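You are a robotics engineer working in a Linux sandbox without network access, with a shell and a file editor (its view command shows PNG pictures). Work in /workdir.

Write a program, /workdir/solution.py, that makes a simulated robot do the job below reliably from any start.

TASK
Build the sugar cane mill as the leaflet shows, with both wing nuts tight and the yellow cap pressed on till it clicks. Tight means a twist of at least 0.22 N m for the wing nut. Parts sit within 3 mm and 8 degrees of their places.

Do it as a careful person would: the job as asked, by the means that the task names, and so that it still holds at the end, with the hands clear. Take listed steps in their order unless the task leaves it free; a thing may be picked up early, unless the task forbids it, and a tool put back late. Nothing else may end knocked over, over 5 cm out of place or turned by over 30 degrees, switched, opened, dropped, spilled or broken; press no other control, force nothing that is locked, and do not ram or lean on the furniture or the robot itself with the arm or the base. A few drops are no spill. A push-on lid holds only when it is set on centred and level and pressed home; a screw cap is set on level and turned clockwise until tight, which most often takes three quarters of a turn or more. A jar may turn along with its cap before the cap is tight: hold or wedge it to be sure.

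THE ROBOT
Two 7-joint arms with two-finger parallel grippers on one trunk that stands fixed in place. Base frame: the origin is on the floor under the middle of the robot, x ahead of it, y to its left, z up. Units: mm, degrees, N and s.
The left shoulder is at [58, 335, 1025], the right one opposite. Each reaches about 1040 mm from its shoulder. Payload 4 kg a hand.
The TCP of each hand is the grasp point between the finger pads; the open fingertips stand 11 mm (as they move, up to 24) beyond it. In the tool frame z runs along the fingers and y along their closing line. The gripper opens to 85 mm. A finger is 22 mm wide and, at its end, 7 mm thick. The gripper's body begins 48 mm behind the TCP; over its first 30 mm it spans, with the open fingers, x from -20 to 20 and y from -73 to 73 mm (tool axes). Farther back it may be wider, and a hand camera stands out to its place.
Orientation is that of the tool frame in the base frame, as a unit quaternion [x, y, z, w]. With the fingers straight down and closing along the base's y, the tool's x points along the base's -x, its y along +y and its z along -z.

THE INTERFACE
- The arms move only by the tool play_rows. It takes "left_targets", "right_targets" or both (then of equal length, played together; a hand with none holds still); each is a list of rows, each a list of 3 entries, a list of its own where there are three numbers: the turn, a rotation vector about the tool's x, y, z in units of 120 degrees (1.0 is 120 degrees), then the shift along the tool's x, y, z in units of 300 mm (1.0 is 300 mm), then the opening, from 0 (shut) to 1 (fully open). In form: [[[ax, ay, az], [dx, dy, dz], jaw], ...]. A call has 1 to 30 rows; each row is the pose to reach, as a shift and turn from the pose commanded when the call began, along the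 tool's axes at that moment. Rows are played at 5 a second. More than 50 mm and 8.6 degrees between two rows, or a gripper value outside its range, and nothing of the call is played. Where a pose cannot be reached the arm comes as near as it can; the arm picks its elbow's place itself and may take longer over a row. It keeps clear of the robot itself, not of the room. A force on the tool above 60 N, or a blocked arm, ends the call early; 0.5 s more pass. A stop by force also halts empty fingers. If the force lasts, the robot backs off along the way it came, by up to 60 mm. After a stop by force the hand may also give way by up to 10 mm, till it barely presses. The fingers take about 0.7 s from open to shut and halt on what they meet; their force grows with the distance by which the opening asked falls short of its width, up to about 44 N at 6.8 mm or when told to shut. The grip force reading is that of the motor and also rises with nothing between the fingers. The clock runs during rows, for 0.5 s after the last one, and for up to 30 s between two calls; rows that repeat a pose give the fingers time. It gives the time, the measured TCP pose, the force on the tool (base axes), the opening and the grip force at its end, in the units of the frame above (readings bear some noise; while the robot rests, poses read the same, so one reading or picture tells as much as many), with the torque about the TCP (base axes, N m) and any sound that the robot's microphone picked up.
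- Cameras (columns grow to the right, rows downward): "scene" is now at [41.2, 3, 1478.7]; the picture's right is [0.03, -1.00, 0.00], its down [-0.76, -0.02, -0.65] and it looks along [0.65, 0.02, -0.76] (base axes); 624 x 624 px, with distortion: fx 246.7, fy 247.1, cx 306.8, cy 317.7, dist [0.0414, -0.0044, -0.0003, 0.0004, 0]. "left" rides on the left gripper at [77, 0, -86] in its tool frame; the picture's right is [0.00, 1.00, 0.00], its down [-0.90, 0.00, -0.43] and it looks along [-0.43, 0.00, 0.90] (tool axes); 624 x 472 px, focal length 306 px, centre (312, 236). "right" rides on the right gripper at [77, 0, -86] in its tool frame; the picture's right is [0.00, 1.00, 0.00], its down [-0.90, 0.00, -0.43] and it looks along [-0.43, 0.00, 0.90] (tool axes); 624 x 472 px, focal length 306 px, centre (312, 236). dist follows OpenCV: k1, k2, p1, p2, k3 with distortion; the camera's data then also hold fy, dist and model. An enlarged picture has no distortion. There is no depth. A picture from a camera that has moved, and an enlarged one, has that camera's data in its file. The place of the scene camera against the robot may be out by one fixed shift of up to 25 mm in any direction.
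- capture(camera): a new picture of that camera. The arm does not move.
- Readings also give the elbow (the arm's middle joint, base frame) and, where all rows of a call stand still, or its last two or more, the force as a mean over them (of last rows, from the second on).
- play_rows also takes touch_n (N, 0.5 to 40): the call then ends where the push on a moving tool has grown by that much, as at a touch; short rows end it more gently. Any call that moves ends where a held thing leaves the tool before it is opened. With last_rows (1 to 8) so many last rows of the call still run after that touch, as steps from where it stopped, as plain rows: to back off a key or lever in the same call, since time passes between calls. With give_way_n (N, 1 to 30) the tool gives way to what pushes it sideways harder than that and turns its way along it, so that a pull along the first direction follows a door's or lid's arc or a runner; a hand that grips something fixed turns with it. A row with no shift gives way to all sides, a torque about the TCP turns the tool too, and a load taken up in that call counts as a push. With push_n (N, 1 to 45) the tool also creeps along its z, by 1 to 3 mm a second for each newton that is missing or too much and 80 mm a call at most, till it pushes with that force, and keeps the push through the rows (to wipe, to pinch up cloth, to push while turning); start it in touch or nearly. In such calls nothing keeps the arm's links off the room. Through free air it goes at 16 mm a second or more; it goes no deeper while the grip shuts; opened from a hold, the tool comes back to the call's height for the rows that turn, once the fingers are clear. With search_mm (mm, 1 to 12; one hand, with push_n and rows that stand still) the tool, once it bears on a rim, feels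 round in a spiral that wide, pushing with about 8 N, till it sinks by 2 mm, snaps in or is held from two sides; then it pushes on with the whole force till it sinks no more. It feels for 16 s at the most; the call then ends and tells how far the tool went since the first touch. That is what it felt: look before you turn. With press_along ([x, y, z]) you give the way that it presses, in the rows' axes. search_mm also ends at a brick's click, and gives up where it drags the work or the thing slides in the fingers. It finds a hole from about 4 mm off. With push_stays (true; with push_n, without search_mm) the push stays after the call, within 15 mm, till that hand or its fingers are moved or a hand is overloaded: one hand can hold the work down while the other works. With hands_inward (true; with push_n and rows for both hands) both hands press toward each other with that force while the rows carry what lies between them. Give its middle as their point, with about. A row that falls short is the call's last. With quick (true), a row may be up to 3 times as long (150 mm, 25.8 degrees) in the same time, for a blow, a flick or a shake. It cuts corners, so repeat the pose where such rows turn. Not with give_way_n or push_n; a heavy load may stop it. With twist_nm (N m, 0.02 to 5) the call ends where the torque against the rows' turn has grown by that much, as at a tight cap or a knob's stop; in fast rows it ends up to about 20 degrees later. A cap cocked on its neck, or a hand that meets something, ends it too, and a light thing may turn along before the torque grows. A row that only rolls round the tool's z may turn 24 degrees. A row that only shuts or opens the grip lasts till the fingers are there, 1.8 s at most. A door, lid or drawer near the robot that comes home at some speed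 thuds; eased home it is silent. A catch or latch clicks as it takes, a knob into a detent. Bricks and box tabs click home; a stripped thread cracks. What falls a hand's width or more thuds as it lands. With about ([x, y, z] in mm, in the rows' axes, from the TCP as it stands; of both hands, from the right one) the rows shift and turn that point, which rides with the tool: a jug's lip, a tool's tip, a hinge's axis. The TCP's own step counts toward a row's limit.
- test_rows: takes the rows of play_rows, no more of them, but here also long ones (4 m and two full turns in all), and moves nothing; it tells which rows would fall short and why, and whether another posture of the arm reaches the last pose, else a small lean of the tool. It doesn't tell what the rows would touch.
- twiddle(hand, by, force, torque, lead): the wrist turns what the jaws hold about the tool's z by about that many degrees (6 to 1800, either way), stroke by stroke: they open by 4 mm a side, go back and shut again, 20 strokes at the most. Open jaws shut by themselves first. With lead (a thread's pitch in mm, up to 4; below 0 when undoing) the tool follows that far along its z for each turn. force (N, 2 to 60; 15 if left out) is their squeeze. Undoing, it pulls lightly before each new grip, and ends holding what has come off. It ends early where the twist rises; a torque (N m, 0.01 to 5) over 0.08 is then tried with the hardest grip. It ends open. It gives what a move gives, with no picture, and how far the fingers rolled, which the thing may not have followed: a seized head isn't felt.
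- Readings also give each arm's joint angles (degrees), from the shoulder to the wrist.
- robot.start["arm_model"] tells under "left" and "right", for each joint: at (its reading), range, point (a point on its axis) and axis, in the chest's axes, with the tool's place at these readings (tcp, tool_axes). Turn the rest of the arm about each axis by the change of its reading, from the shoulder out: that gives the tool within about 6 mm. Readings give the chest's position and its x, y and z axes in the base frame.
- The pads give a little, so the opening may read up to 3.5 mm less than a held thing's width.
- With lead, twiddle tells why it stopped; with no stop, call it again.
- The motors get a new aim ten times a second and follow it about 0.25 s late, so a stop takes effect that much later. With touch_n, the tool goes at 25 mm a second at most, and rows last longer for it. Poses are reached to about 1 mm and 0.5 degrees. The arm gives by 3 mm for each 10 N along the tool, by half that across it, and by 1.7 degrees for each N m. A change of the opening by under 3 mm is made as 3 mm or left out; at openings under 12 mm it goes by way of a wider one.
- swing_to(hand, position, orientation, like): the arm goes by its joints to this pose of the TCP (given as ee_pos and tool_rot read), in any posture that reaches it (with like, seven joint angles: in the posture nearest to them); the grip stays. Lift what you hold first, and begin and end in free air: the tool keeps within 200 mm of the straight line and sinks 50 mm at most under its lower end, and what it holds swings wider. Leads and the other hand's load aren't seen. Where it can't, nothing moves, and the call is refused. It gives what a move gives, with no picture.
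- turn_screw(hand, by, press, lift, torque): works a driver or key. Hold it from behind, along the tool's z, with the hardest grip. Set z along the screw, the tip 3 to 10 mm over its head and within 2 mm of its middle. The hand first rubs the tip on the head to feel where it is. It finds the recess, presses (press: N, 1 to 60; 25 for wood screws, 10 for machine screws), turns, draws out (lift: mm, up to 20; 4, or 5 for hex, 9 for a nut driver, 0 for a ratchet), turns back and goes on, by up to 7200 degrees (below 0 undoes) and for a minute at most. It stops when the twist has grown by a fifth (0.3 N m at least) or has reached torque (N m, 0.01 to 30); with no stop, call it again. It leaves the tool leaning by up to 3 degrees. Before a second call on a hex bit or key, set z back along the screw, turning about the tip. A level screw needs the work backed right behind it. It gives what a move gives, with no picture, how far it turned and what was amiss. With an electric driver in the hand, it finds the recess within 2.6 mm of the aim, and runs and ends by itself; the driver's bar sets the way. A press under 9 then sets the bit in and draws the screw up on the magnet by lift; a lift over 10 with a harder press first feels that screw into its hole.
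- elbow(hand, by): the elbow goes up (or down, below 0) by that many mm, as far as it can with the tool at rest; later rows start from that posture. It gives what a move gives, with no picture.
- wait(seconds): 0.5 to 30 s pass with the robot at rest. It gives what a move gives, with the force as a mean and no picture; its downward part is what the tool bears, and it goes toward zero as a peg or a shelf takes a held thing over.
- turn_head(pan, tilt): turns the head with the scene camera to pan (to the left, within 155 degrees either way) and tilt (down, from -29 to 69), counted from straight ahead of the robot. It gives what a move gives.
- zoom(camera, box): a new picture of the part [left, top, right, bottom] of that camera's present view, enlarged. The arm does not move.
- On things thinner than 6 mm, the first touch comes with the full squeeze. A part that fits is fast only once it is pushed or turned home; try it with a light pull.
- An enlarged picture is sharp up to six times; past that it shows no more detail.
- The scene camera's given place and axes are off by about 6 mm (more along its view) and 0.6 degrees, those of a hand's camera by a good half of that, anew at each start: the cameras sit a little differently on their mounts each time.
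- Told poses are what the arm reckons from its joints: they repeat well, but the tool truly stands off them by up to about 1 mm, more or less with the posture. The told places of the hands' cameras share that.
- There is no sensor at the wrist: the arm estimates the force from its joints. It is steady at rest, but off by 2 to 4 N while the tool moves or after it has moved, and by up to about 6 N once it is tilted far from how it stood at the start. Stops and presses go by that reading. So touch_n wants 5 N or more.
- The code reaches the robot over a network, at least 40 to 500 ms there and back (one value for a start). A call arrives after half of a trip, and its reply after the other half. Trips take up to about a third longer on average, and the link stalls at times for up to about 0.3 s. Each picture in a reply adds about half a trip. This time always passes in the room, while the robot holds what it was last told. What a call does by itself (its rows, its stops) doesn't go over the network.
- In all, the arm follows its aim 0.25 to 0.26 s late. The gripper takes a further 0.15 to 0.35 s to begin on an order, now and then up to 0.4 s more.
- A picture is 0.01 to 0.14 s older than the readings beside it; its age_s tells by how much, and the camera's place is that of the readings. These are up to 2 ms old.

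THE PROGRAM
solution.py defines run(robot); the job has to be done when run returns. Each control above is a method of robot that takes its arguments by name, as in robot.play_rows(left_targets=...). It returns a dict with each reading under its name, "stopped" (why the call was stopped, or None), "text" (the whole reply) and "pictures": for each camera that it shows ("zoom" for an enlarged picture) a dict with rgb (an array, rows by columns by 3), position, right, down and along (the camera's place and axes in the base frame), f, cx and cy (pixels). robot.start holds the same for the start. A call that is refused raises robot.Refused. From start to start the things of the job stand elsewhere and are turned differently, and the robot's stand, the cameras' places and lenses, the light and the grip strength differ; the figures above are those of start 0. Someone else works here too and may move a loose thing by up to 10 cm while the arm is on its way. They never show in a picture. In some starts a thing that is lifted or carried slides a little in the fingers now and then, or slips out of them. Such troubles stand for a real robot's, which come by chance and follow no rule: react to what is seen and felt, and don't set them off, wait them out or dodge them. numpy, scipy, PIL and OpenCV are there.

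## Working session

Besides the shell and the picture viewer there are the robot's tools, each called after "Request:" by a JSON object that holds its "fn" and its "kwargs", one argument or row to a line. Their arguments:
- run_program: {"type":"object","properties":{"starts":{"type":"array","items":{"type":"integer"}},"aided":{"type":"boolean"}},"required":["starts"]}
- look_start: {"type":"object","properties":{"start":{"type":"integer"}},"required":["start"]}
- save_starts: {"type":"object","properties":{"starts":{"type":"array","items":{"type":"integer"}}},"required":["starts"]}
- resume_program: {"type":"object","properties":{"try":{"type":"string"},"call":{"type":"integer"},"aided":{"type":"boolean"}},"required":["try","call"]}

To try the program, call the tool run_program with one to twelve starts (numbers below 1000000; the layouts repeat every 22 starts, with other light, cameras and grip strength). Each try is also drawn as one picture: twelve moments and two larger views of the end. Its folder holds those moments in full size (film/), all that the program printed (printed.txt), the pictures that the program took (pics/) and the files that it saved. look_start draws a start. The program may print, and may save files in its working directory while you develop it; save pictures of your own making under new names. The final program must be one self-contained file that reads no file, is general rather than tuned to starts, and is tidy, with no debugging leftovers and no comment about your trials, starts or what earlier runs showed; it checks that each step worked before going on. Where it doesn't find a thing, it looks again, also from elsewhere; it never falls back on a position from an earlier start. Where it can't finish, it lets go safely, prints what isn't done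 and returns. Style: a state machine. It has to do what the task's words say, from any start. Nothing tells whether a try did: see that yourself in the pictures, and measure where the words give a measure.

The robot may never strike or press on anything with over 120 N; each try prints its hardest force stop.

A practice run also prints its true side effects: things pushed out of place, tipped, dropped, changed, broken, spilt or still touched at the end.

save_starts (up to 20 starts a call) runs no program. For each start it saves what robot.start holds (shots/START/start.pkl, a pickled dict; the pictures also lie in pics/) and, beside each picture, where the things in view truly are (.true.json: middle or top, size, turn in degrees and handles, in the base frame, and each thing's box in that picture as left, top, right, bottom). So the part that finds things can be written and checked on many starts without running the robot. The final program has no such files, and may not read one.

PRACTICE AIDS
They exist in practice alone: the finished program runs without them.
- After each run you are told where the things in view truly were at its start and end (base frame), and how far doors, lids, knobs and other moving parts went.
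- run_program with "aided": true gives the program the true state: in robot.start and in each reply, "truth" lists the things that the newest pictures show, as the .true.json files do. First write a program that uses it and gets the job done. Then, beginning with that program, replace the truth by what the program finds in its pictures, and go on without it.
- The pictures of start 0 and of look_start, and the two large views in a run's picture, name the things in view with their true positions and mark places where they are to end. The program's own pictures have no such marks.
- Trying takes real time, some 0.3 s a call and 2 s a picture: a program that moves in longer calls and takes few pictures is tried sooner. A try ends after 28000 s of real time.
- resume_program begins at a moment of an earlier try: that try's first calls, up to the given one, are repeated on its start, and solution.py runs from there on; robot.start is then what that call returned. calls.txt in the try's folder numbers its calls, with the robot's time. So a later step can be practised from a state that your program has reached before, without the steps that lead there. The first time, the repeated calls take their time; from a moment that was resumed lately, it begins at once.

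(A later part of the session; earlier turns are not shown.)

View /workdir/v/a.png

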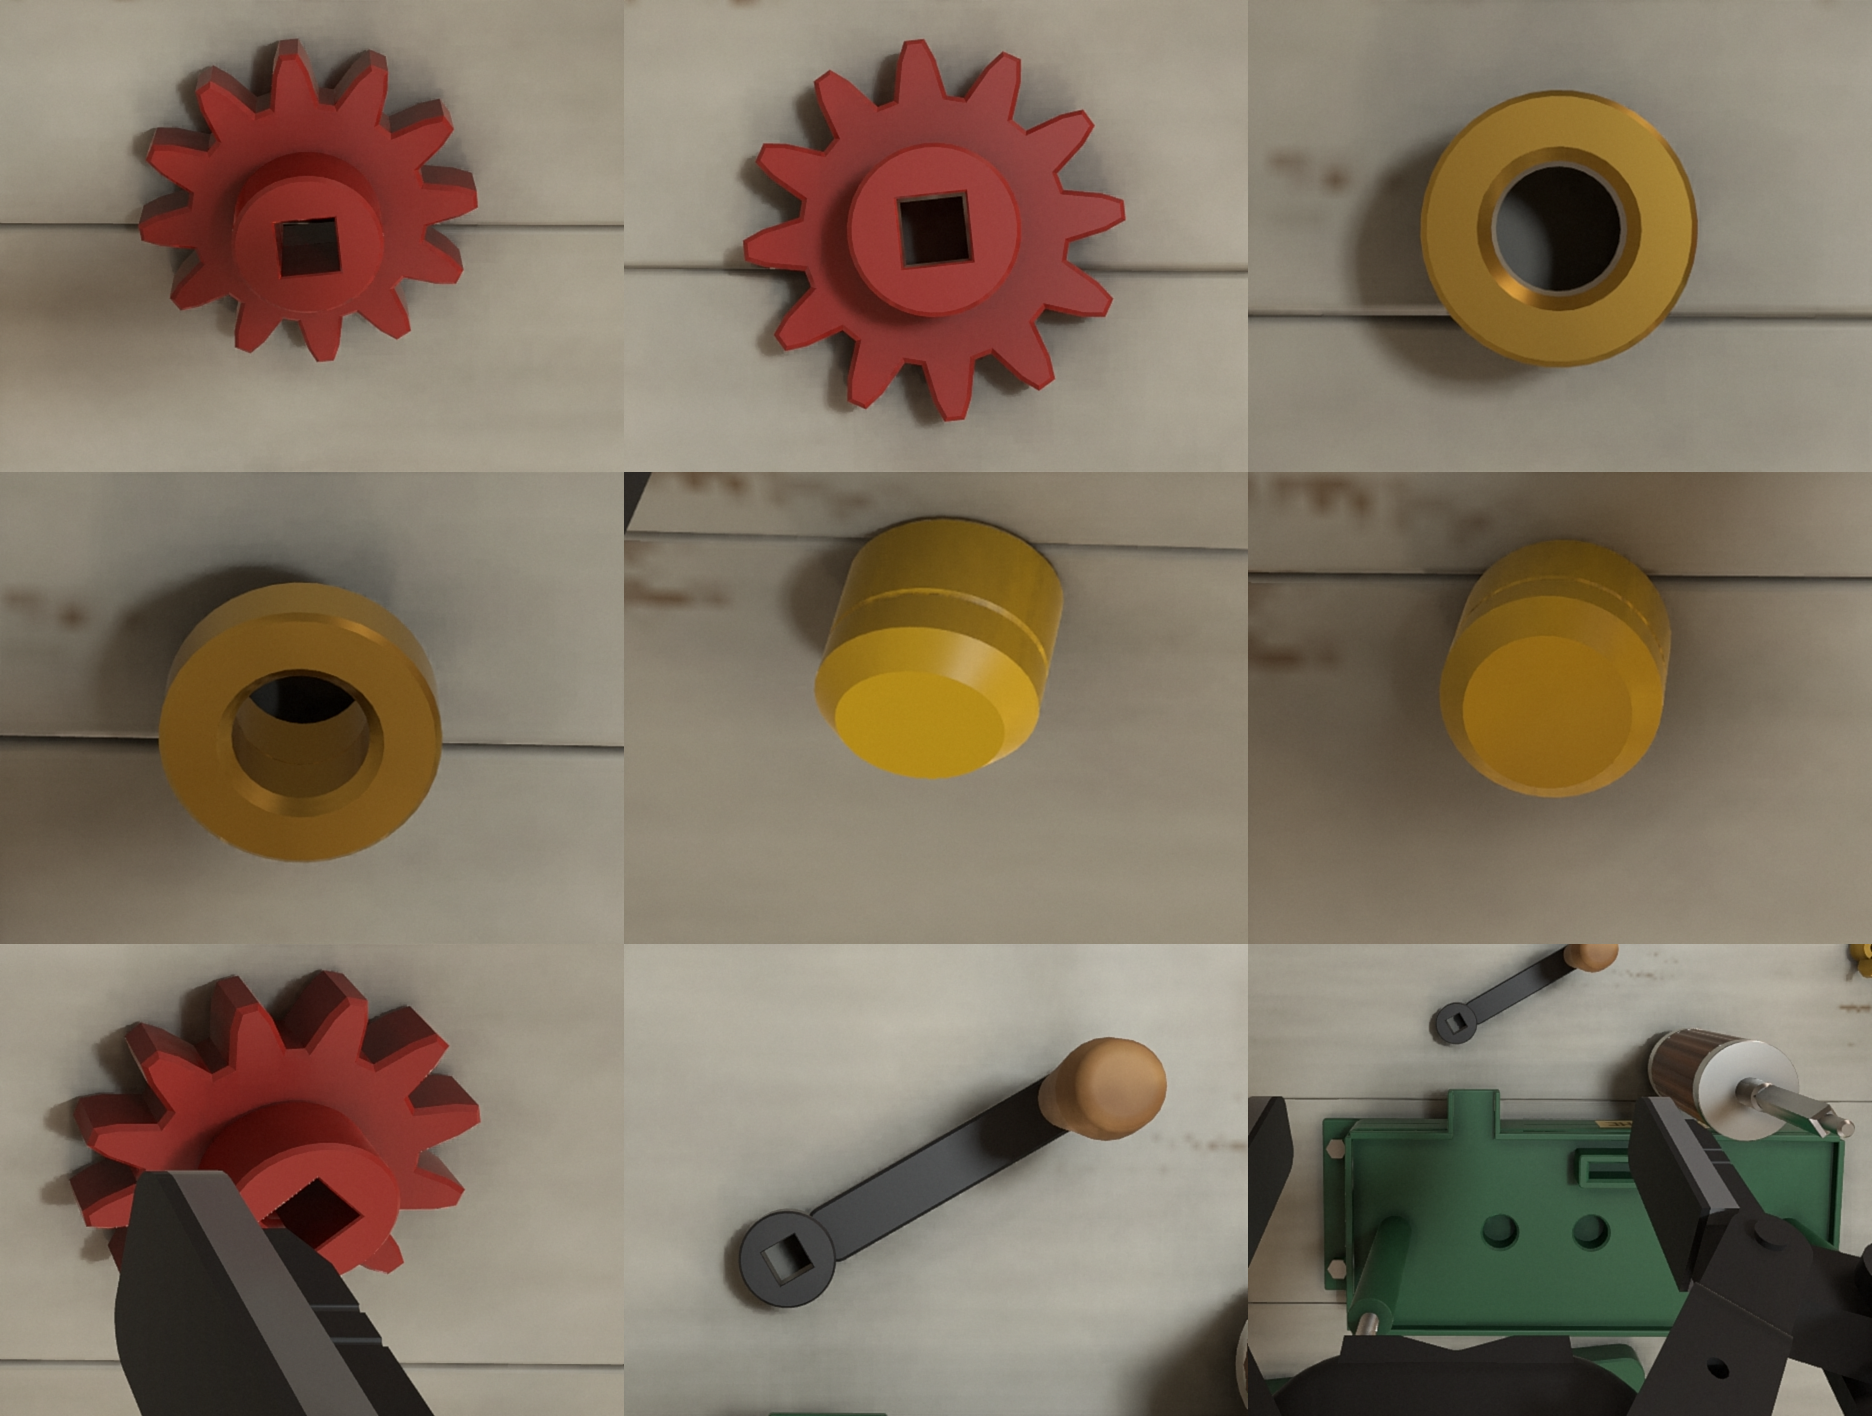

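View /workdir/v/b.png

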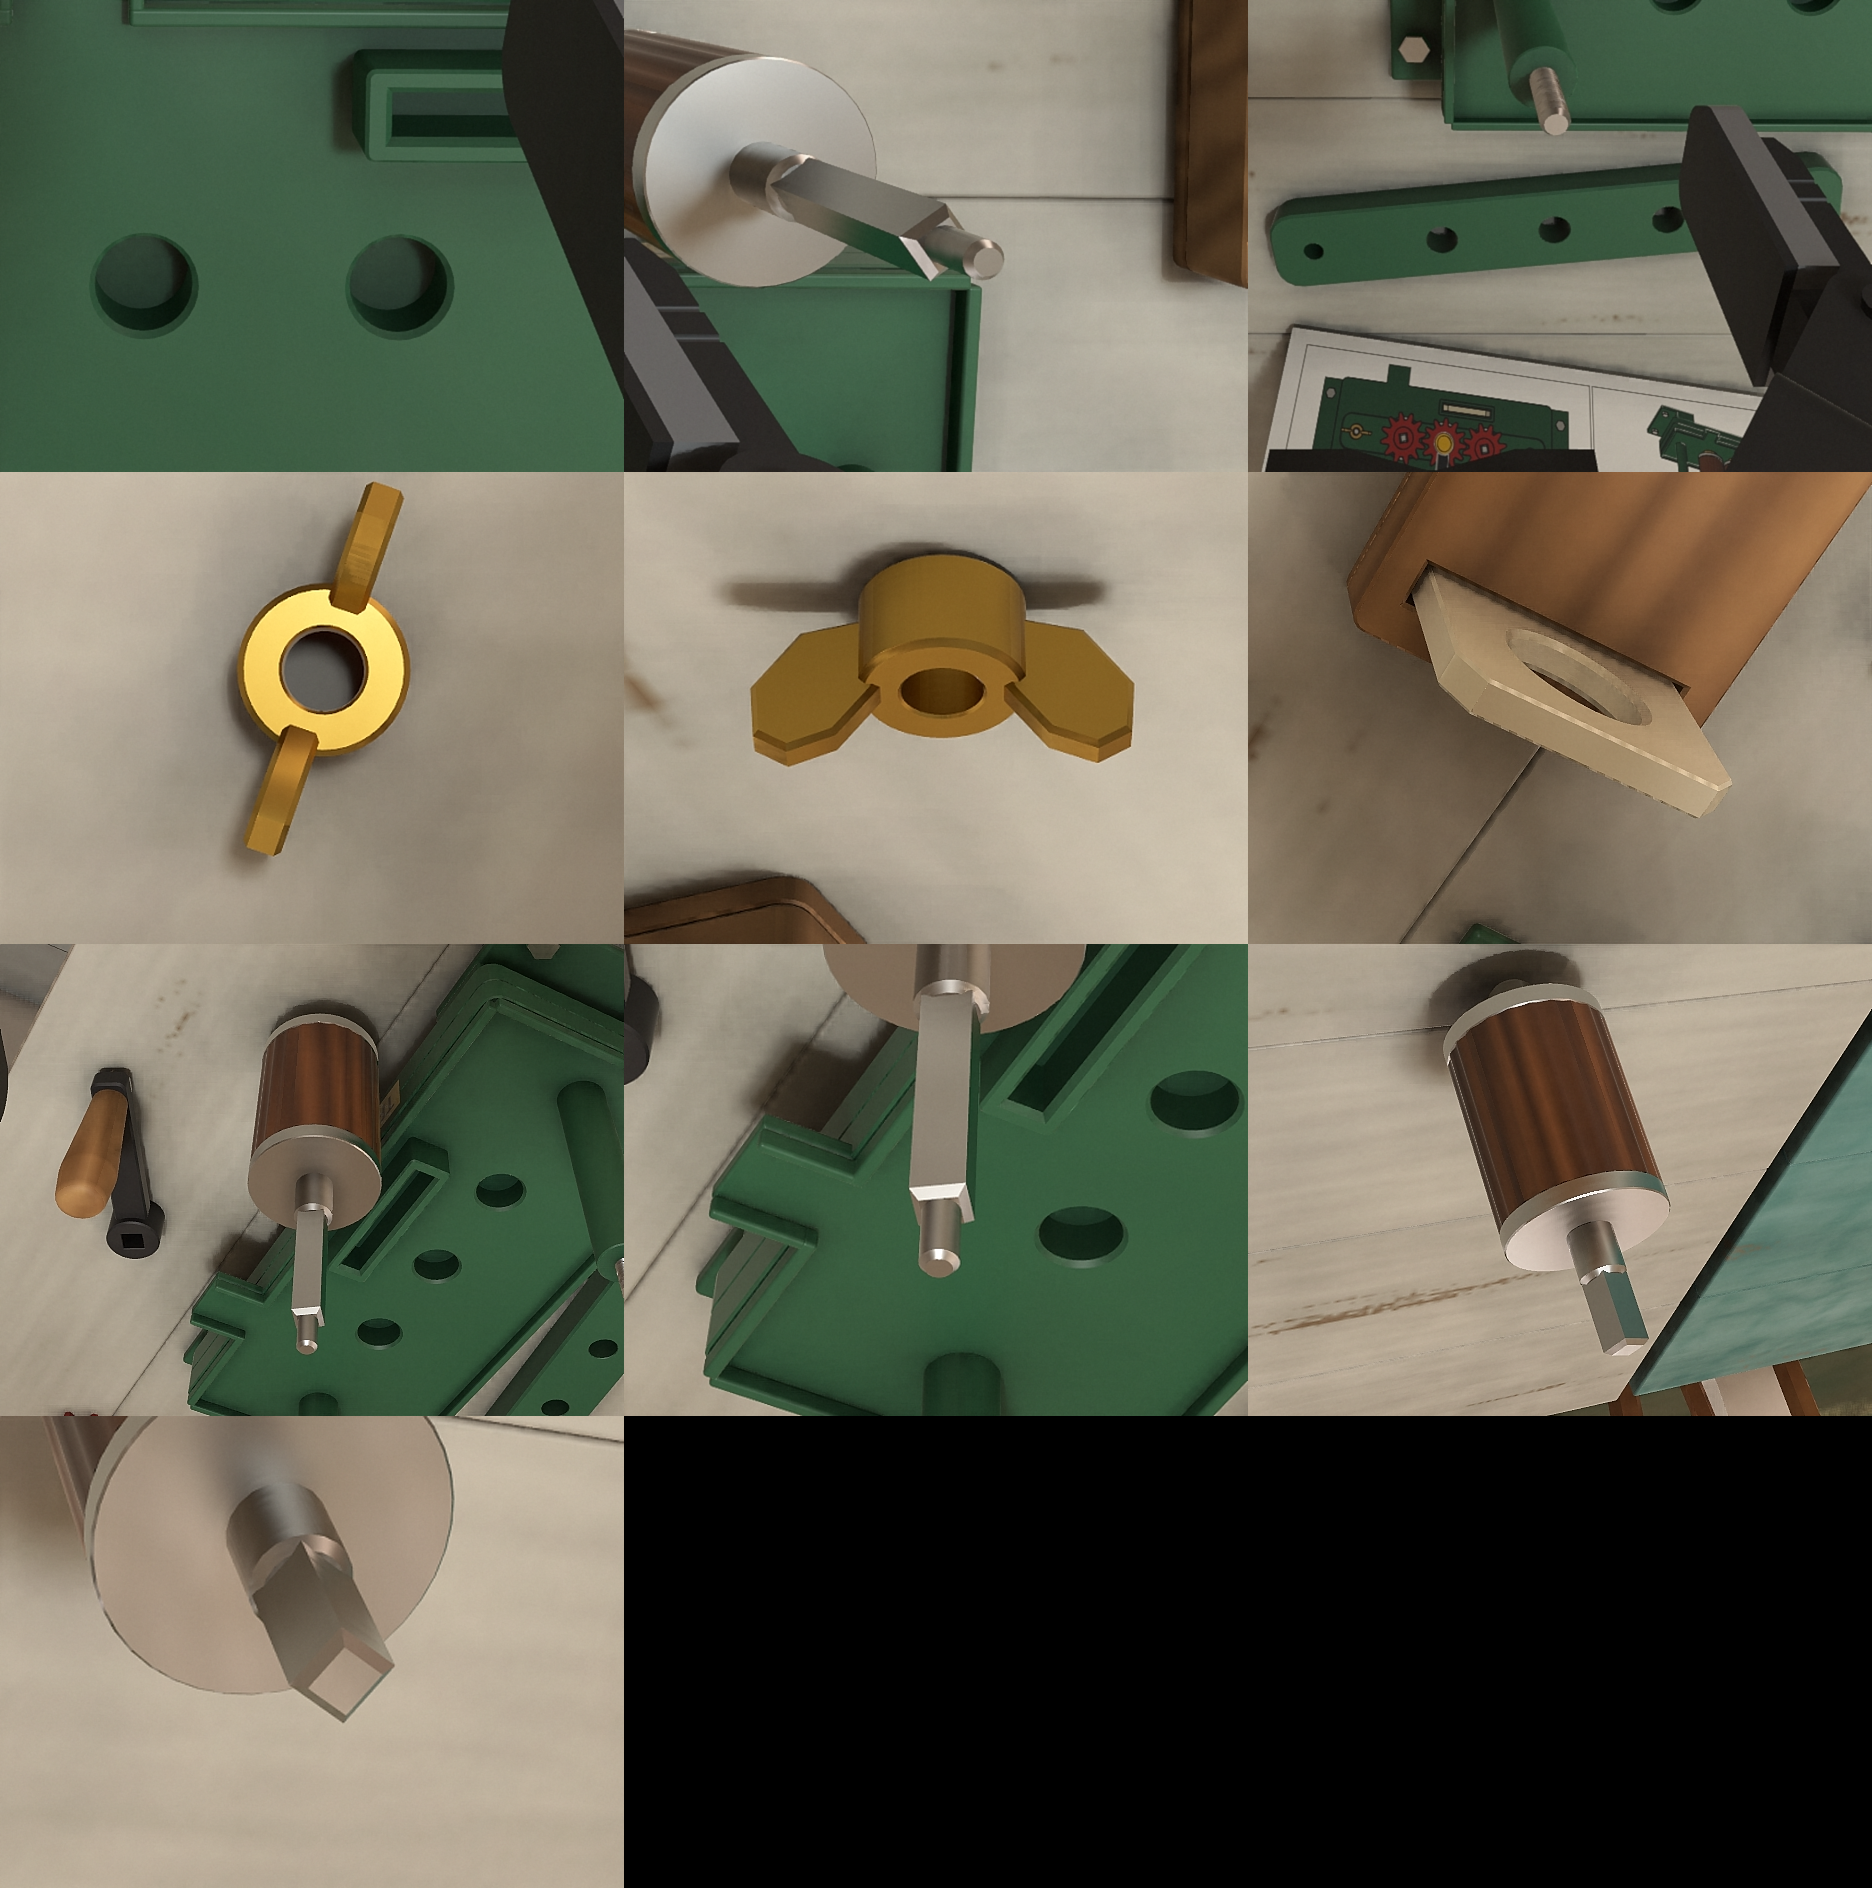

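```bash
cd /workdir; python3 - <<'E'
import json,pickle,numpy as np
from scipy.spatial.transform import Rotation as Rot
np.set_printoptions(precision=2,suppress=True,linewidth=200)
for s in range(20):
    d=pickle.load(open(f'/workdir/shots/{s}/start.pkl','rb'))
    o=f'{s} '
    for h in ['left','right']:
        c=d['pictures'][h]; R=Rot.from_quat(d[h+'_tool_rot']).as_matrix()
        o+=f"{R.T@(c['position']-d[h+'_ee_pos'])} {R.T@c['along']} f{c['f']} {c['cx']},{c['cy']} {c.get('dist')} {c['rgb'].shape[:2]} yaw{np.degrees(np.arctan2(R[1,0],R[0,0])):.0f} | "
    c=d['pictures']['scene']
    print(o, c['position'],c['f'],c['rgb'].shape[:2],c.get('model'), c.get('dist'))
for s in [0,1,16]:
    d=pickle.load(open(f'/workdir/shots/{s}/start.pkl','rb'))
    for h in ['left','right']:
        m=d['arm_model'][h]; P=np.array(m['point']); 
        print(s,h,np.array(m['at']),np.linalg.norm(P[3]-P[1]),np.linalg.norm(P[5]-P[3]),np.linalg.norm(m['tcp']-P[5]))
E
```

```text
0 [ 76.6    0.35 -86.1 ] [-0.43  0.    0.9 ] f306.0 312.0,236.0 None (472, 624) yaw180 | [ 76.13   0.37 -87.35] [-0.43 -0.    0.9 ] f306.0 312.0,236.0 None (472, 624) yaw180 |  [  41.2    3.  1478.7] 246.7 (624, 624) radial [ 0.04 -0.   -0.    0.    0.  ]
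1 [ 76.6   -0.25 -86.3 ] [-0.43 -0.    0.9 ] f306.0 312.0,236.0 None (472, 624) yaw-180 | [ 76.3  -0.5 -87. ] [-0.43 -0.    0.9 ] f306.0 312.0,236.0 None (472, 624) yaw180 |  [  49.     5.2 1490.1] 250.1 (624, 624) radial [ 0.04 -0.   -0.    0.    0.  ]
2 [ 76.9   -0.68 -86.  ] [-0.43 -0.    0.9 ] f306.0 312.0,236.0 None (472, 624) yaw180 | [ 77.23  -0.9  -87.55] [-0.43  0.    0.9 ] f306.0 312.0,236.0 None (472, 624) yaw180 |  [  27.7    3.7 1464.2] 254.6 (624, 624) radial [ 0.04 -0.   -0.    0.    0.  ]
3 [ 77.53  -0.18 -86.16] [-0.43 -0.    0.9 ] f306.0 312.0,236.0 None (472, 624) yaw180 | [ 77.82  -0.46 -87.76] [-0.43 -0.    0.9 ] f306.0 312.0,236.0 None (472, 624) yaw180 |  [  47.2    7.9 1487.5] 263.4 (624, 624) radial [ 0.04 -0.   -0.    0.    0.  ]
4 [ 77.4   0.3 -86.1] [-0.43  0.    0.9 ] f306.0 312.0,236.0 None (472, 624) yaw180 | [ 77.5    0.65 -86.9 ] [-0.43  0.    0.9 ] f306.0 312.0,236.0 None (472, 624) yaw-180 |  [  43.6    4.  1482. ] 243.2 (624, 624) radial [ 0.04 -0.   -0.    0.    0.  ]
5 [ 77.4   0.3 -85.7] [-0.43  0.    0.9 ] f306.0 312.0,236.0 None (472, 624) yaw180 | [ 77.3   0.8 -87.6] [-0.43  0.    0.9 ] f306.0 312.0,236.0 None (472, 624) yaw180 |  [  34.9   13.8 1472.4] 285.8 (624, 624) radial [ 0.04 -0.   -0.    0.    0.  ]
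6 [ 76.7   -0.45 -85.9 ] [-0.43  0.    0.9 ] f306.0 312.0,236.0 None (472, 624) yaw180 | [ 77.5   -0.77 -87.5 ] [-0.43 -0.    0.9 ] f306.0 312.0,236.0 None (472, 624) yaw180 |  [  28.   -26.7 1468.5] 267.8 (624, 624) radial [ 0.04 -0.   -0.    0.    0.  ]
7 [ 76.43   0.62 -85.95] [-0.43  0.    0.9 ] f306.0 312.0,236.0 None (472, 624) yaw180 | [ 75.93   0.8  -87.55] [-0.43  0.    0.9 ] f306.0 312.0,236.0 None (472, 624) yaw180 |  [  28.5   -5.3 1465. ] 267.9 (624, 624) radial [ 0.04 -0.   -0.    0.    0.  ]
8 [ 76.87   0.9  -85.35] [-0.43 -0.    0.9 ] f306.0 312.0,236.0 None (472, 624) yaw180 | [ 77.1    1.18 -87.7 ] [-0.43 -0.    0.9 ] f306.0 312.0,236.0 None (472, 624) yaw180 |  [  25.2   11.  1462.5] 287.3 (624, 624) radial [ 0.04 -0.   -0.    0.    0.  ]
9 [ 76.4  -0.4 -86.1] [-0.43  0.    0.9 ] f306.0 312.0,236.0 None (472, 624) yaw180 | [ 76.53  -0.7  -87.45] [-0.43  0.    0.9 ] f306.0 312.0,236.0 None (472, 624) yaw180 |  [  48.6   10.9 1490.1] 309.1 (624, 624) radial [ 0.04 -0.   -0.    0.    0.  ]
10 [ 76.3    0.73 -85.7 ] [-0.43  0.    0.9 ] f306.0 312.0,236.0 None (472, 624) yaw180 | [ 75.4    0.25 -87.6 ] [-0.43  0.    0.9 ] f306.0 312.0,236.0 None (472, 624) yaw180 |  [  24.2  -10.9 1461.6] 275.0 (624, 624) radial [ 0.04 -0.   -0.    0.    0.  ]
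11 [ 76.    -0.47 -86.2 ] [-0.43  0.    0.9 ] f306.0 312.0,236.0 None (472, 624) yaw180 | [ 76.1  -1.  -87.6] [-0.43 -0.    0.9 ] f306.0 312.0,236.0 None (472, 624) yaw180 |  [  48.2   -6.5 1488.9] 271.8 (624, 624) radial [ 0.04 -0.   -0.    0.    0.  ]
12 [ 77.1   0.3 -86. ] [-0.43  0.    0.9 ] f306.0 312.0,236.0 None (472, 624) yaw180 | [ 77.4   0.8 -87.6] [-0.43  0.    0.9 ] f306.0 312.0,236.0 None (472, 624) yaw180 |  [  38.7   15.4 1477.3] 308.5 (624, 624) radial [ 0.04 -0.   -0.    0.    0.  ]
13 [ 76.53  -0.65 -86.35] [-0.43  0.    0.9 ] f306.0 312.0,236.0 None (472, 624) yaw180 | [ 76.9   -1.25 -87.7 ] [-0.43  0.    0.9 ] f306.0 312.0,236.0 None (472, 624) yaw180 |  [  38.3   16.9 1477. ] 276.3 (624, 624) radial [ 0.04 -0.   -0.    0.    0.  ]
14 [ 77.33   0.13 -86.16] [-0.43 -0.    0.9 ] f306.0 312.0,236.0 None (472, 624) yaw-180 | [ 77.6   0.4 -87. ] [-0.43 -0.    0.9 ] f306.0 312.0,236.0 None (472, 624) yaw180 |  [  33.4   -0.1 1469.8] 318.9 (624, 624) radial [ 0.04 -0.   -0.    0.    0.  ]
15 [ 76.93   0.47 -85.85] [-0.43 -0.    0.9 ] f306.0 312.0,236.0 None (472, 624) yaw180 | [ 77.23   1.22 -87.65] [-0.43  0.    0.9 ] f306.0 312.0,236.0 None (472, 624) yaw180 |  [  45.5   -4.9 1484.8] 290.4 (624, 624) radial [ 0.04 -0.   -0.    0.    0.  ]
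16 [ 77.4    0.05 -85.9 ] [-0.43 -0.    0.9 ] f306.0 312.0,236.0 None (472, 624) yaw180 | [ 78.02   0.63 -87.76] [-0.43 -0.    0.9 ] f306.0 312.0,236.0 None (472, 624) yaw-180 |  [  18.7   66.4 1482.6] 277.9 (624, 624) radial [ 0.04 -0.   -0.    0.    0.  ]
17 [ 76.6   0.5 -85.8] [-0.43 -0.    0.9 ] f306.0 312.0,236.0 None (472, 624) yaw180 | [ 75.9   0.5 -87.4] [-0.43 -0.    0.9 ] f306.0 312.0,236.0 None (472, 624) yaw180 |  [  38.2    9.3 1475.5] 290.5 (624, 624) radial [ 0.04 -0.   -0.    0.    0.  ]
18 [ 76.47   0.5  -85.65] [-0.43  0.    0.9 ] f306.0 312.0,236.0 None (472, 624) yaw180 | [ 76.    0.9 -87.7] [-0.43  0.    0.9 ] f306.0 312.0,236.0 None (472, 624) yaw180 |  [  35.9   23.7 1476. ] 232.3 (624, 624) radial [ 0.04 -0.   -0.    0.    0.  ]
19 [ 76.5   -0.62 -86.3 ] [-0.43  0.    0.9 ] f306.0 312.0,236.0 None (472, 624) yaw-180 | [ 77.3  -1.2 -87.4] [-0.43 -0.    0.9 ] f306.0 312.0,236.0 None (472, 624) yaw180 |  [  37.4   16.2 1475.7] 255.0 (624, 624) radial [ 0.04 -0.   -0.    0.    0.  ]
0 left [-16.2   23.11 -60.72  83.72  20.12  84.8  135.73] 420.832234982065 314.35126848797665 309.50006462034867
0 right [-28.83  22.18 -71.19  87.38  20.99  85.37 137.26] 420.8321993384061 314.4090329491187 309.50046849722213
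1 left [ -7.52  15.13 -20.16  82.6    5.15  83.2  167.33] 420.7390877967009 314.36822358501826 309.5003231016084
1 right [ -8.07  30.89 -45.1   78.01  21.68  79.86 143.31] 420.8093273681086 314.45987025374154 309.50003231017604
16 left [  -1.46   11.29   33.73   79.4    -6.25   91.21 -145.38] 420.7534788923319 314.46090377024615 309.50027463638867
16 right [ 49.17  23.83   0.63  76.34  -0.28  79.71 131.51] 420.80534692420434 314.3911735402252 309.50085621852486
```

```bash
cd /workdir; cat > ortho.py <<'E'
import json,pickle,numpy as np,cv2
def proj(c,P):
    d=P-np.array(c['position']); z=d@c['along']; x=d@c['right']/z; y=d@c['down']/z
    if c.get('dist') is not None:
        k1,k2,p1,p2,k3=c['dist']; r2=x*x+y*y; k=1+k1*r2+k2*r2*r2+k3*r2**3
        x,y=x*k+2*p1*x*y+p2*(r2+2*x*x),y*k+p1*(r2+2*y*y)+2*p2*x*y
    return np.stack([c['f']*x+c['cx'],c.get('fy',c['f'])*y+c['cy']],-1)
def ortho(c,z,xr,yr,res):
    X,Y=np.meshgrid(np.arange(xr[1],xr[0],-res),np.arange(yr[1],yr[0],-res),indexing='ij')
    uv=proj(c,np.stack([X,Y,X*0+z],-1)).astype(np.float32)
    return cv2.remap(c['rgb'],uv[...,0],uv[...,1],cv2.INTER_LINEAR)
E
python3 - <<'E'
import sys; sys.path.insert(0,'/workdir')
from ortho import *
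ims=[]
for s in range(20):
    d=pickle.load(open(f'/workdir/shots/{s}/start.pkl','rb'))
    im=ortho(d['pictures']['scene'],720,(100,1300),(-1000,1000),4.5).copy()
    for x in range(200,1300,200): cv2.line(im,(0,int((1300-x)/4.5)),(999,int((1300-x)/4.5)),(0,0,255) if x==600 else (90,90,90),1)
    for y in range(-800,1000,200): cv2.line(im,(int((1000-y)/4.5),0),(int((1000-y)/4.5),999),(0,0,255) if y==0 else (90,90,90),1)
    cv2.putText(im,str(s),(5,20),0,0.7,(255,255,0),2)
    ims.append(im)
S=np.vstack([np.hstack(ims[i:i+4]) for i in range(0,20,4)])
cv2.imwrite('/workdir/v/a.png',S[...,::-1])
E
```

```text
(no output)
```

View /workdir/v/a.png

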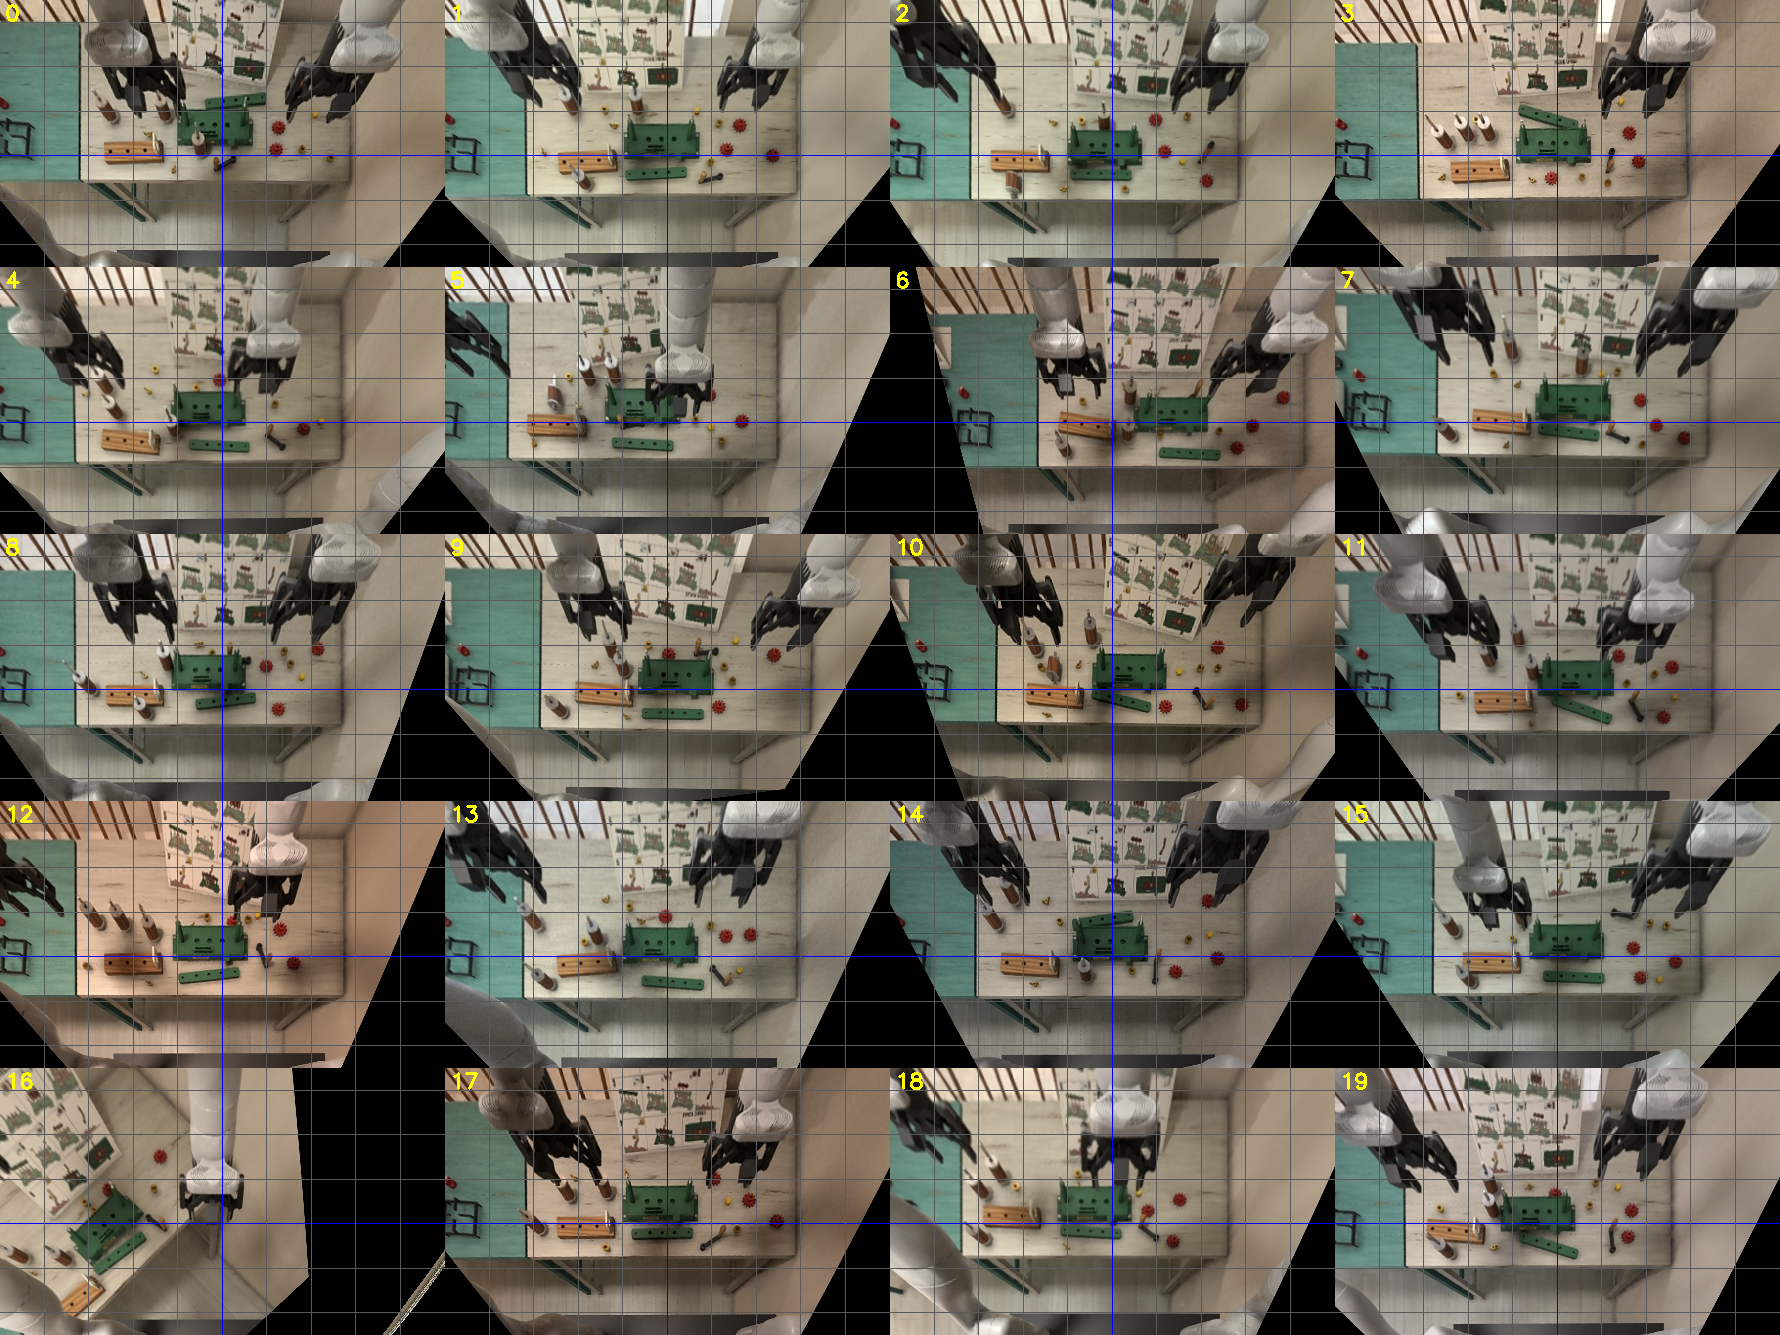

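```bash
cd /workdir; python3 - <<'E'
import json,pickle,numpy as np
from scipy.spatial.transform import Rotation as Rot
np.set_printoptions(precision=3,suppress=True,linewidth=200)
for s in [0,16]:
  d=pickle.load(open(f'/workdir/shots/{s}/start.pkl','rb'))
  for h in ['left','right']:
    m=d['arm_model'][h]; P=np.array(m['point']);A=np.array(m['axis']);at=np.radians(m['at'])
    R=np.eye(3);t=np.zeros(3)
    print(s,h)
    for i in range(7):
        print('  ',R@P[i]+t,R@A[i])
        Ri=Rot.from_rotvec(-at[i]*A[i]/np.linalg.norm(A[i])).as_matrix()
        t=t+R@(P[i]-Ri@P[i]);R=R@Ri
    print('  tcp',R@m['tcp']+t, (R@np.array(m['tool_axes']).T).T.round(2).tolist())
E
```

```text
0 left
   [  60.   330.  -128.4] [ 0.  0. -1.]
   [ 60.01  335.412  -0.   ] [-0.  1.  0.]
   [ 59.98  341.734 210.37 ] [ 0. -0.  1.]
   [ 60.02  335.368 420.783] [-0.  1. -0.]
   [ 60.013 328.988 629.126] [-0.  0.  1.]
   [ 60.056 328.874 735.068] [-0.  1. -0.]
   [ 59.987 328.685 902.468] [-0.  0.  1.]
  tcp [  59.915  328.672 1044.568] [[-1.0, -0.0, -0.0], [0.0, -1.0, 0.0], [-0.0, 0.0, 1.0]]
0 right
   [  60.  -330.  -128.4] [0. 0. 1.]
   [  59.989 -335.371    0.   ] [0. 1. 0.]
   [  59.998 -341.755  210.371] [-0.  0. -1.]
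   [  60.03  -335.39   420.767] [0. 1. 0.]
   [  59.979 -329.054  629.2  ] [ 0.  0. -1.]
   [  59.984 -328.8    735.108] [0. 1. 0.]
   [  59.951 -328.686  902.608] [ 0.  0. -1.]
  tcp [  59.896 -328.719 1044.608] [[-1.0, 0.0, -0.0], [-0.0, -1.0, -0.0], [-0.0, -0.0, 1.0]]
16 left
   [  60.   330.  -128.4] [ 0.  0. -1.]
   [ 60.038 335.401   0.   ] [0. 1. 0.]
   [ 60.028 341.757 210.369] [-0.  0.  1.]
   [ 60.024 335.341 420.737] [0. 1. 0.]
   [ 59.976 329.063 629.154] [-0.  0.  1.]
   [ 60.031 328.854 735.131] [ 0.  1. -0.]
   [ 60.069 328.654 902.531] [0. 0. 1.]
  tcp [  60.062  328.686 1044.631] [[-1.0, 0.0, 0.0], [-0.0, -1.0, 0.0], [0.0, 0.0, 1.0]]
16 right
   [  60.  -330.  -128.4] [0. 0. 1.]
   [  60.032 -335.391   -0.   ] [0. 1. 0.]
   [  60.02  -341.79   210.326] [-0. -0. -1.]
   [  60.038 -335.367  420.805] [0. 1. 0.]
   [  60.126 -329.022  629.167] [ 0. -0. -1.]
   [  60.119 -328.828  735.129] [-0.  1. -0.]
   [  60.174 -328.633  902.529] [-0. -0. -1.]
  tcp [  60.237 -328.65  1044.629] [[-1.0, -0.0, 0.0], [0.0, -1.0, 0.0], [0.0, 0.0, 1.0]]
```

```bash
cd /workdir; cat > src/lib1.py <<'E'
import numpy as np, pickle, json
from scipy.spatial.transform import Rotation as Rot
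np.set_printoptions(precision=2,suppress=True,linewidth=160)
def rz(a): return Rot.from_euler('z',a,degrees=True).as_matrix()
def ry(a): return Rot.from_euler('y',a,degrees=True).as_matrix()
def ori(head=0.,tilt=0.): return rz(head)@ry(-tilt)@np.diag([1.,-1,-1])
def unit(v): return v/np.linalg.norm(v)
L1,L2,L3=420.8,314.3,309.5
def sh(h): return np.array([60,329.3 if h=='left' else -329.3,1024.8])
def ik(h,p,R,sw):
    S=sh(h);W=p-L3*R[:,2];d=np.linalg.norm(W-S);u=(W-S)/d
    if d>L1+L2-1: return None
    a=(L1**2-L2**2+d*d)/(2*d);r=np.sqrt(L1**2-a*a)
    up=unit(np.array([0,0,1.])-u[2]*u);lf=np.cross(up,u)
    E=S+a*u+r*(np.cos(np.radians(sw))*up+np.sin(np.radians(sw))*lf)
    z=unit(E-S);f=unit(W-E);y=unit(np.cross(z,f));Ru=np.stack([np.cross(y,z),y,z],1)
    q4=np.degrees(np.arccos(z@f))
    a1,a2,a3=Rot.from_matrix(Ru).as_euler('ZYZ',degrees=True)
    a5,a6,a7=Rot.from_matrix((Ru@ry(q4)).T@R@np.diag([-1.,-1,1])).as_euler('ZYZ',degrees=True)
    sg=1 if h=='left' else -1
    return np.array([-sg*a1,a2,sg*a3,q4,sg*a5,a6,sg*a7]),E
def swivel(h,p,R,E):
    S=sh(h);W=p-L3*R[:,2];u=unit(W-S);up=unit(np.array([0,0,1.])-u[2]*u);lf=np.cross(up,u)
    return np.degrees(np.arctan2((E-S)@lf,(E-S)@up))
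CAM_P=np.array([77.,0,-86])
class Bot:
    def __init__(s,robot):
        s.r=robot; s.last=robot.start; s.jaw={'left':1.,'right':1.}; s.log=[]
        s.cmd={h:s.meas(h) for h in('left','right')}
    def meas(s,h):
        return np.array(s.last[h+'_ee_pos'],float),Rot.from_quat(s.last[h+'_tool_rot']).as_matrix()
    def call(s,name,**k):
        r=getattr(s.r,name)(**k)
        if 'left_ee_pos' in r: s.last=r
        s.log.append((name,k,{a:(b if a!='pictures' else {c:{e:f for e,f in d.items() if e!='rgb'} for c,d in b.items()}) for a,b in r.items()},{a:b for a,b in s.last.items() if a not in('pictures','truth')}))
        pickle.dump(s.log,open('log.pkl','wb'))
        return r
    def rep(s,h,tag):
        r=s.last;pm,Rm=s.meas(h);p,R=s.cmd[h]
        print(tag,h,p,'err',pm-p,np.degrees(Rot.from_matrix(Rm@R.T).as_rotvec()),'sw %.0f'%swivel(h,pm,Rm,np.array(r[h+'_elbow'])),np.array(r[h+'_joint angles']).round().astype(int),'F',r[h+'_wrist_force'],'w',r[h+'_grip_width'],'t',r['time'],r['stopped'] or '')
    def swing(s,h,p,R,sw=0):
        p=np.array(p,float);q=ik(h,p,R,sw)
        if q is None: print('unreach',p);return
        try: r=s.call('swing_to',hand=h,position=list(p),orientation=list(Rot.from_matrix(R).as_quat()),like=list(q[0]))
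        except s.r.Refused as e: print('REF',p,e);return
        s.cmd[h]=(p,R);s.rep(h,'swing');return r
    def move(s,h,p,R=None,jaw=None,step=40.,hold=0,**k):
        p0,R0=s.cmd[h]
        if R is None: R=R0
        if jaw is not None: s.jaw[h]=jaw
        p=np.array(p,float)
        ang=np.degrees(Rot.from_matrix(R0.T@R).magnitude())
        n=max(1,int(np.ceil(max(np.linalg.norm(p-p0)/step,ang/8.))))
        rv=Rot.from_matrix(R0.T@R).as_rotvec()
        poses=[(p0+(p-p0)*i/n,R0@Rot.from_rotvec(rv*i/n).as_matrix()) for i in range(1,n+1)]+[(p,R)]*hold
        while poses:
            ch,poses=poses[:30],poses[30:]
            p0,R0=s.cmd[h]
            rows=[[list(np.degrees(Rot.from_matrix(R0.T@Ri).as_rotvec())/120),list(R0.T@(pi-p0)/300),s.jaw[h]] for pi,Ri in ch]
            r=s.call('play_rows',**{h+'_targets':rows},**k)
            s.cmd[h]=ch[-1]
            if r['stopped']: break
        s.rep(h,'move')
        if r['stopped'] or np.linalg.norm(s.meas(h)[0]-p)>5: s.cmd[h]=s.meas(h)
        return r
    def look(s,h,target,dist,head=0,tilt=0,sw=0):
        R=ori(head,tilt)
        al=R@np.array([-0.43,0,0.903])
        return s.swing(h,np.array(target)-al*dist-R@CAM_P,R,sw)
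    def zoom(s,h,target,half):
        p,R=s.meas(h)
        c=p+R@CAM_P
        d=R.T@(np.array(target)-c)
        z=d@[-0.43,0,0.903]; u=312+306*d[1]/z; v=236+306*(d@[-0.903,0,-0.43])/z
        w=306*half/z
        box=[max(0,u-w*624/472),max(0,v-w),min(624,u+w*624/472),min(472,v+w)]
        return s.call('zoom',camera=h,box=[float(b) for b in box])
E
cat src/lib1.py > solution.py; cat >> solution.py <<'E'
def run(robot):
    b=Bot(robot)
    for h in('left','right'):
        p,R=b.meas(h);sw=swivel(h,p,R,np.array(b.last[h+'_elbow']));print(sw,ik(h,p,R,sw),b.last[h+'_joint angles'])
    r=b.swing('right',[500,-250,1000],ori(0,0)); print(r['text'])
    b.call('wait',seconds=1);b.rep('right','wait')
    b.call('wait',seconds=3);b.rep('right','wait')
    b.move('right',[500,-250,900]);b.move('right',[500,-250,800]);b.move('right',[650,-250,850],hold=2);b.move('right',[500,-250,1000],hold=5)
    b.move('right',[600,-100,950]);b.move('right',[500,-250,1000])
    b.move('right',[500.5,-250,1000],hold=1);b.move('right',[501,-250,1000],hold=1);b.move('right',[501,-250.3,1000],hold=1);b.move('right',[501,-250.3,1000.3],hold=1)
    b.move('right',[500,-250,1000],ori(60,0));b.move('right',[500,-250,1000],ori(0,25))
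    b.swing('left',[450,400,1000],ori(0,0))
    c=np.array([695,25,750.])
    for head,tilt,d in[(0,25,300),(40,25,330),(70,15,300),(0,40,300),(-40,20,300)]:
        if b.look('right',c,d,head,tilt,10): b.zoom('right',c,140); b.zoom('right',c,65)
    b.swing('right',[450,-300,1000],ori(0,0))
    for head,tilt,d in[(0,25,300),(-40,25,330),(-70,15,300),(-20,50,300),(40,20,300)]:
        if b.look('left',c,d,head,tilt,0): b.zoom('left',c,140); b.zoom('left',c,65)
E
```

```text
(no output)
```

Request:
{"fn": "run_program", "kwargs": {
  "starts": [0]
}}

```text
start 0: the program ran to its end; ended at 111 s after 47 calls; force stops 0; side effects: none; picture: runs/004_start0/film.png
truly, at the start (base frame, mm): brass bush middle [860.0, 272.0, 729.0], turned -77.0 degrees; short roller middle [746.0, 256.0, 782.0], turned -95.0 degrees; red gear wheel middle [614.0, -231.0, 731.0], turned -84.0 degrees; brass bush middle [610.0, -342.0, 729.0], turned -159.0 degrees; long drive roller middle [595.0, 104.0, 796.0], turned 127.0 degrees; red gear wheel middle [880.0, -323.0, 731.0], turned 120.0 degrees; brass bush middle [572.0, -468.0, 729.0], turned 114.0 degrees; short roller middle [742.0, 492.0, 782.0], turned 63.0 degrees; red gear wheel middle [711.0, -241.0, 731.0], turned 140.0 degrees; cane guide middle [598.0, 285.0, 759.0], turned 2.0 degrees; top beam middle [821.0, -51.0, 728.0], turned 96.0 degrees; mill crank middle [547.0, -4.0, 755.0], turned 120.0 degrees; wing nut middle [675.0, 332.0, 730.0], turned -90.0 degrees; wing nut middle [519.0, 221.0, 730.0], turned -19.0 degrees; yellow shaft cap middle [767.0, -401.0, 728.0], turned -95.0 degrees
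truly, at the end (base frame, mm): brass bush middle [860.0, 272.0, 729.0], turned -77.0 degrees; short roller middle [746.0, 256.0, 782.0], turned -95.0 degrees; red gear wheel middle [614.0, -231.0, 731.0], turned -84.0 degrees; brass bush middle [610.0, -342.0, 729.0], turned -159.0 degrees; long drive roller middle [595.0, 104.0, 796.0], turned 127.0 degrees; red gear wheel middle [880.0, -323.0, 731.0], turned 120.0 degrees; brass bush middle [572.0, -468.0, 729.0], turned 114.0 degrees; short roller middle [742.0, 492.0, 782.0], turned 63.0 degrees; red gear wheel middle [711.0, -241.0, 731.0], turned 140.0 degrees; cane guide middle [598.0, 285.0, 759.0], turned 2.0 degrees; top beam middle [821.0, -51.0, 728.0], turned 96.0 degrees; mill crank middle [547.0, -4.0, 755.0], turned 120.0 degrees; wing nut middle [675.0, 332.0, 730.0], turned -90.0 degrees; wing nut middle [519.0, 221.0, 730.0], turned -19.0 degrees; yellow shaft cap middle [767.0, -401.0, 728.0], turned -95.0 degrees; leaflet middle [1024.0, 7.0, 853.0], turned -101.0 degrees
F [3.3, 0.8, 0.8] w 85.3 t 28.1 
move right [ 501. -250. 1000.] err [ 0.6  0.4 -0.3] [-0.11 -0.11  0.  ] sw -2 [  9  21  -2  89   1  70 -11] F [2.3, -0.2, 0.8] w 85.3 t 29.3 
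move right [ 501.  -250.3 1000. ] err [ 0.6  0.7 -0.2] [-0.11 -0.11  0.  ] sw -2 [  9  21  -2  89   1  70 -11] F [2.3, -0.1, 0.8] w 85.3 t 30.6 
move right [ 501.  -250.3 1000.3] err [ 0.6  0.7 -0.5] [-0.11 -0.11  0.  ] sw -2 [  9  21  -2  89   1  70 -11] F [2.2, -0.2, 0.8] w 85.3 t 31.8 
move right [ 500. -250. 1000.] err [ 0.7 -0.1  0. ] [0.1  0.06 0.1 ] sw -8 [  0  22 -14  88   6  70  45] F [-0.4, 1.2, 1.7] w 85.3 t 34.2 
move right [ 500. -250. 1000.] err [ 0.3 -0.2 -0.2] [ 0.2  -0.18  0.16] sw -2 [ 11   7  -4 114  11  35 -22] F [-0.6, 1.9, 1.4] w 85.3 t 37.5 
swing left [ 450.  400. 1000.] err [-0.2  0.5 -0.5] [-0.11  0.    0.23] sw 2 [-11  15  -1  98   0  67  10] F [-1.1, -2.6, 1.4] w 85.3 t 44.8 
swing right [663.99  25.   939.55] err [ 0.51  0.   -1.15] [ 0.14  0.18 -0.09] sw 8 [ 43  45  13  65   6  50 -38] F [-0.9, -0.5, -0.3] w 85.3 t 48.0 
swing right [671.43   5.22 969.56] err [ 0.17 -0.52 -0.26] [-0.12  0.23  0.15] sw 6 [ 32  40  12  68 -18  50  25] F [0.6, 0.5, 1.1] w 85.3 t 53.3 
swing right [695.81  27.23 942.06] err [0.09 0.47 0.84] [-0.21  0.12  0.05] sw 3 [ 27  58   8  33 -17  79  48] F [2.9, 0.1, 0.6] w 85.3 t 57.5 
swing right [615.98  25.   925.07] err [-0.28  0.5   0.33] [-0.15  0.23  0.07] sw 9 [ 54  38  16  91  39  28 -76] F [-1.5, 0.0, 1.2] w 85.3 t 65.8 
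swing right [683.99  34.24 941.53] err [-0.29 -0.64 -0.33] [-0.06  0.03 -0.05] sw 2 [ 40  65   9  20  12  90 -76] F [0.0, -0.7, 0.6] w 85.3 t 70.9 
swing right [ 450. -300. 1000.] err [-0.5 -0.4 -0.2] [-0.11  0.11  0.23] sw -1 [ 4 14  0 99  0 67 -4] F [0.4, -0.8, 0.1] w 85.3 t 76.4 
swing left [663.99  25.   939.55] err [ 0.41 -0.2  -0.85] [0.22 0.18 0.05] sw 1 [ 33  41   1  72  18  47 -42] F [-1.3, -1.9, 0.4] w 85.3 t 80.1 
swing left [671.43  44.78 969.56] err [ 0.07 -0.28  0.34] [-0.09  0.07 -0.05] sw 1 [ 22  37   1  73 -12  46  25] F [-3.2, -2.0, 1.2] w 85.3 t 85.4 
swing left [695.81  22.77 942.06] err [0.39 0.73 0.04] [-0.19 -0.    0.21] sw 5 [ 20  54  -2  43 -10  74  51] F [-1.1, -0.3, 1.1] w 85.3 t 88.8 
swing left [593.31  62.01 908.69] err [ 0.29 -0.51 -0.19] [ 0.06 -0.12  0.2 ] sw 4 [  27   31   -6  121  152   25 -160] F [0.4, -1.9, -0.1] w 85.3 t 101.3 
swing left [683.99  15.76 941.53] err [0.11 0.34 0.37] [-0.11  0.09  0.14] sw 3 [ 35  57   0  38  19  81 -77] F [0.5, -0.1, 0.8] w 85.3 t 110.3
```

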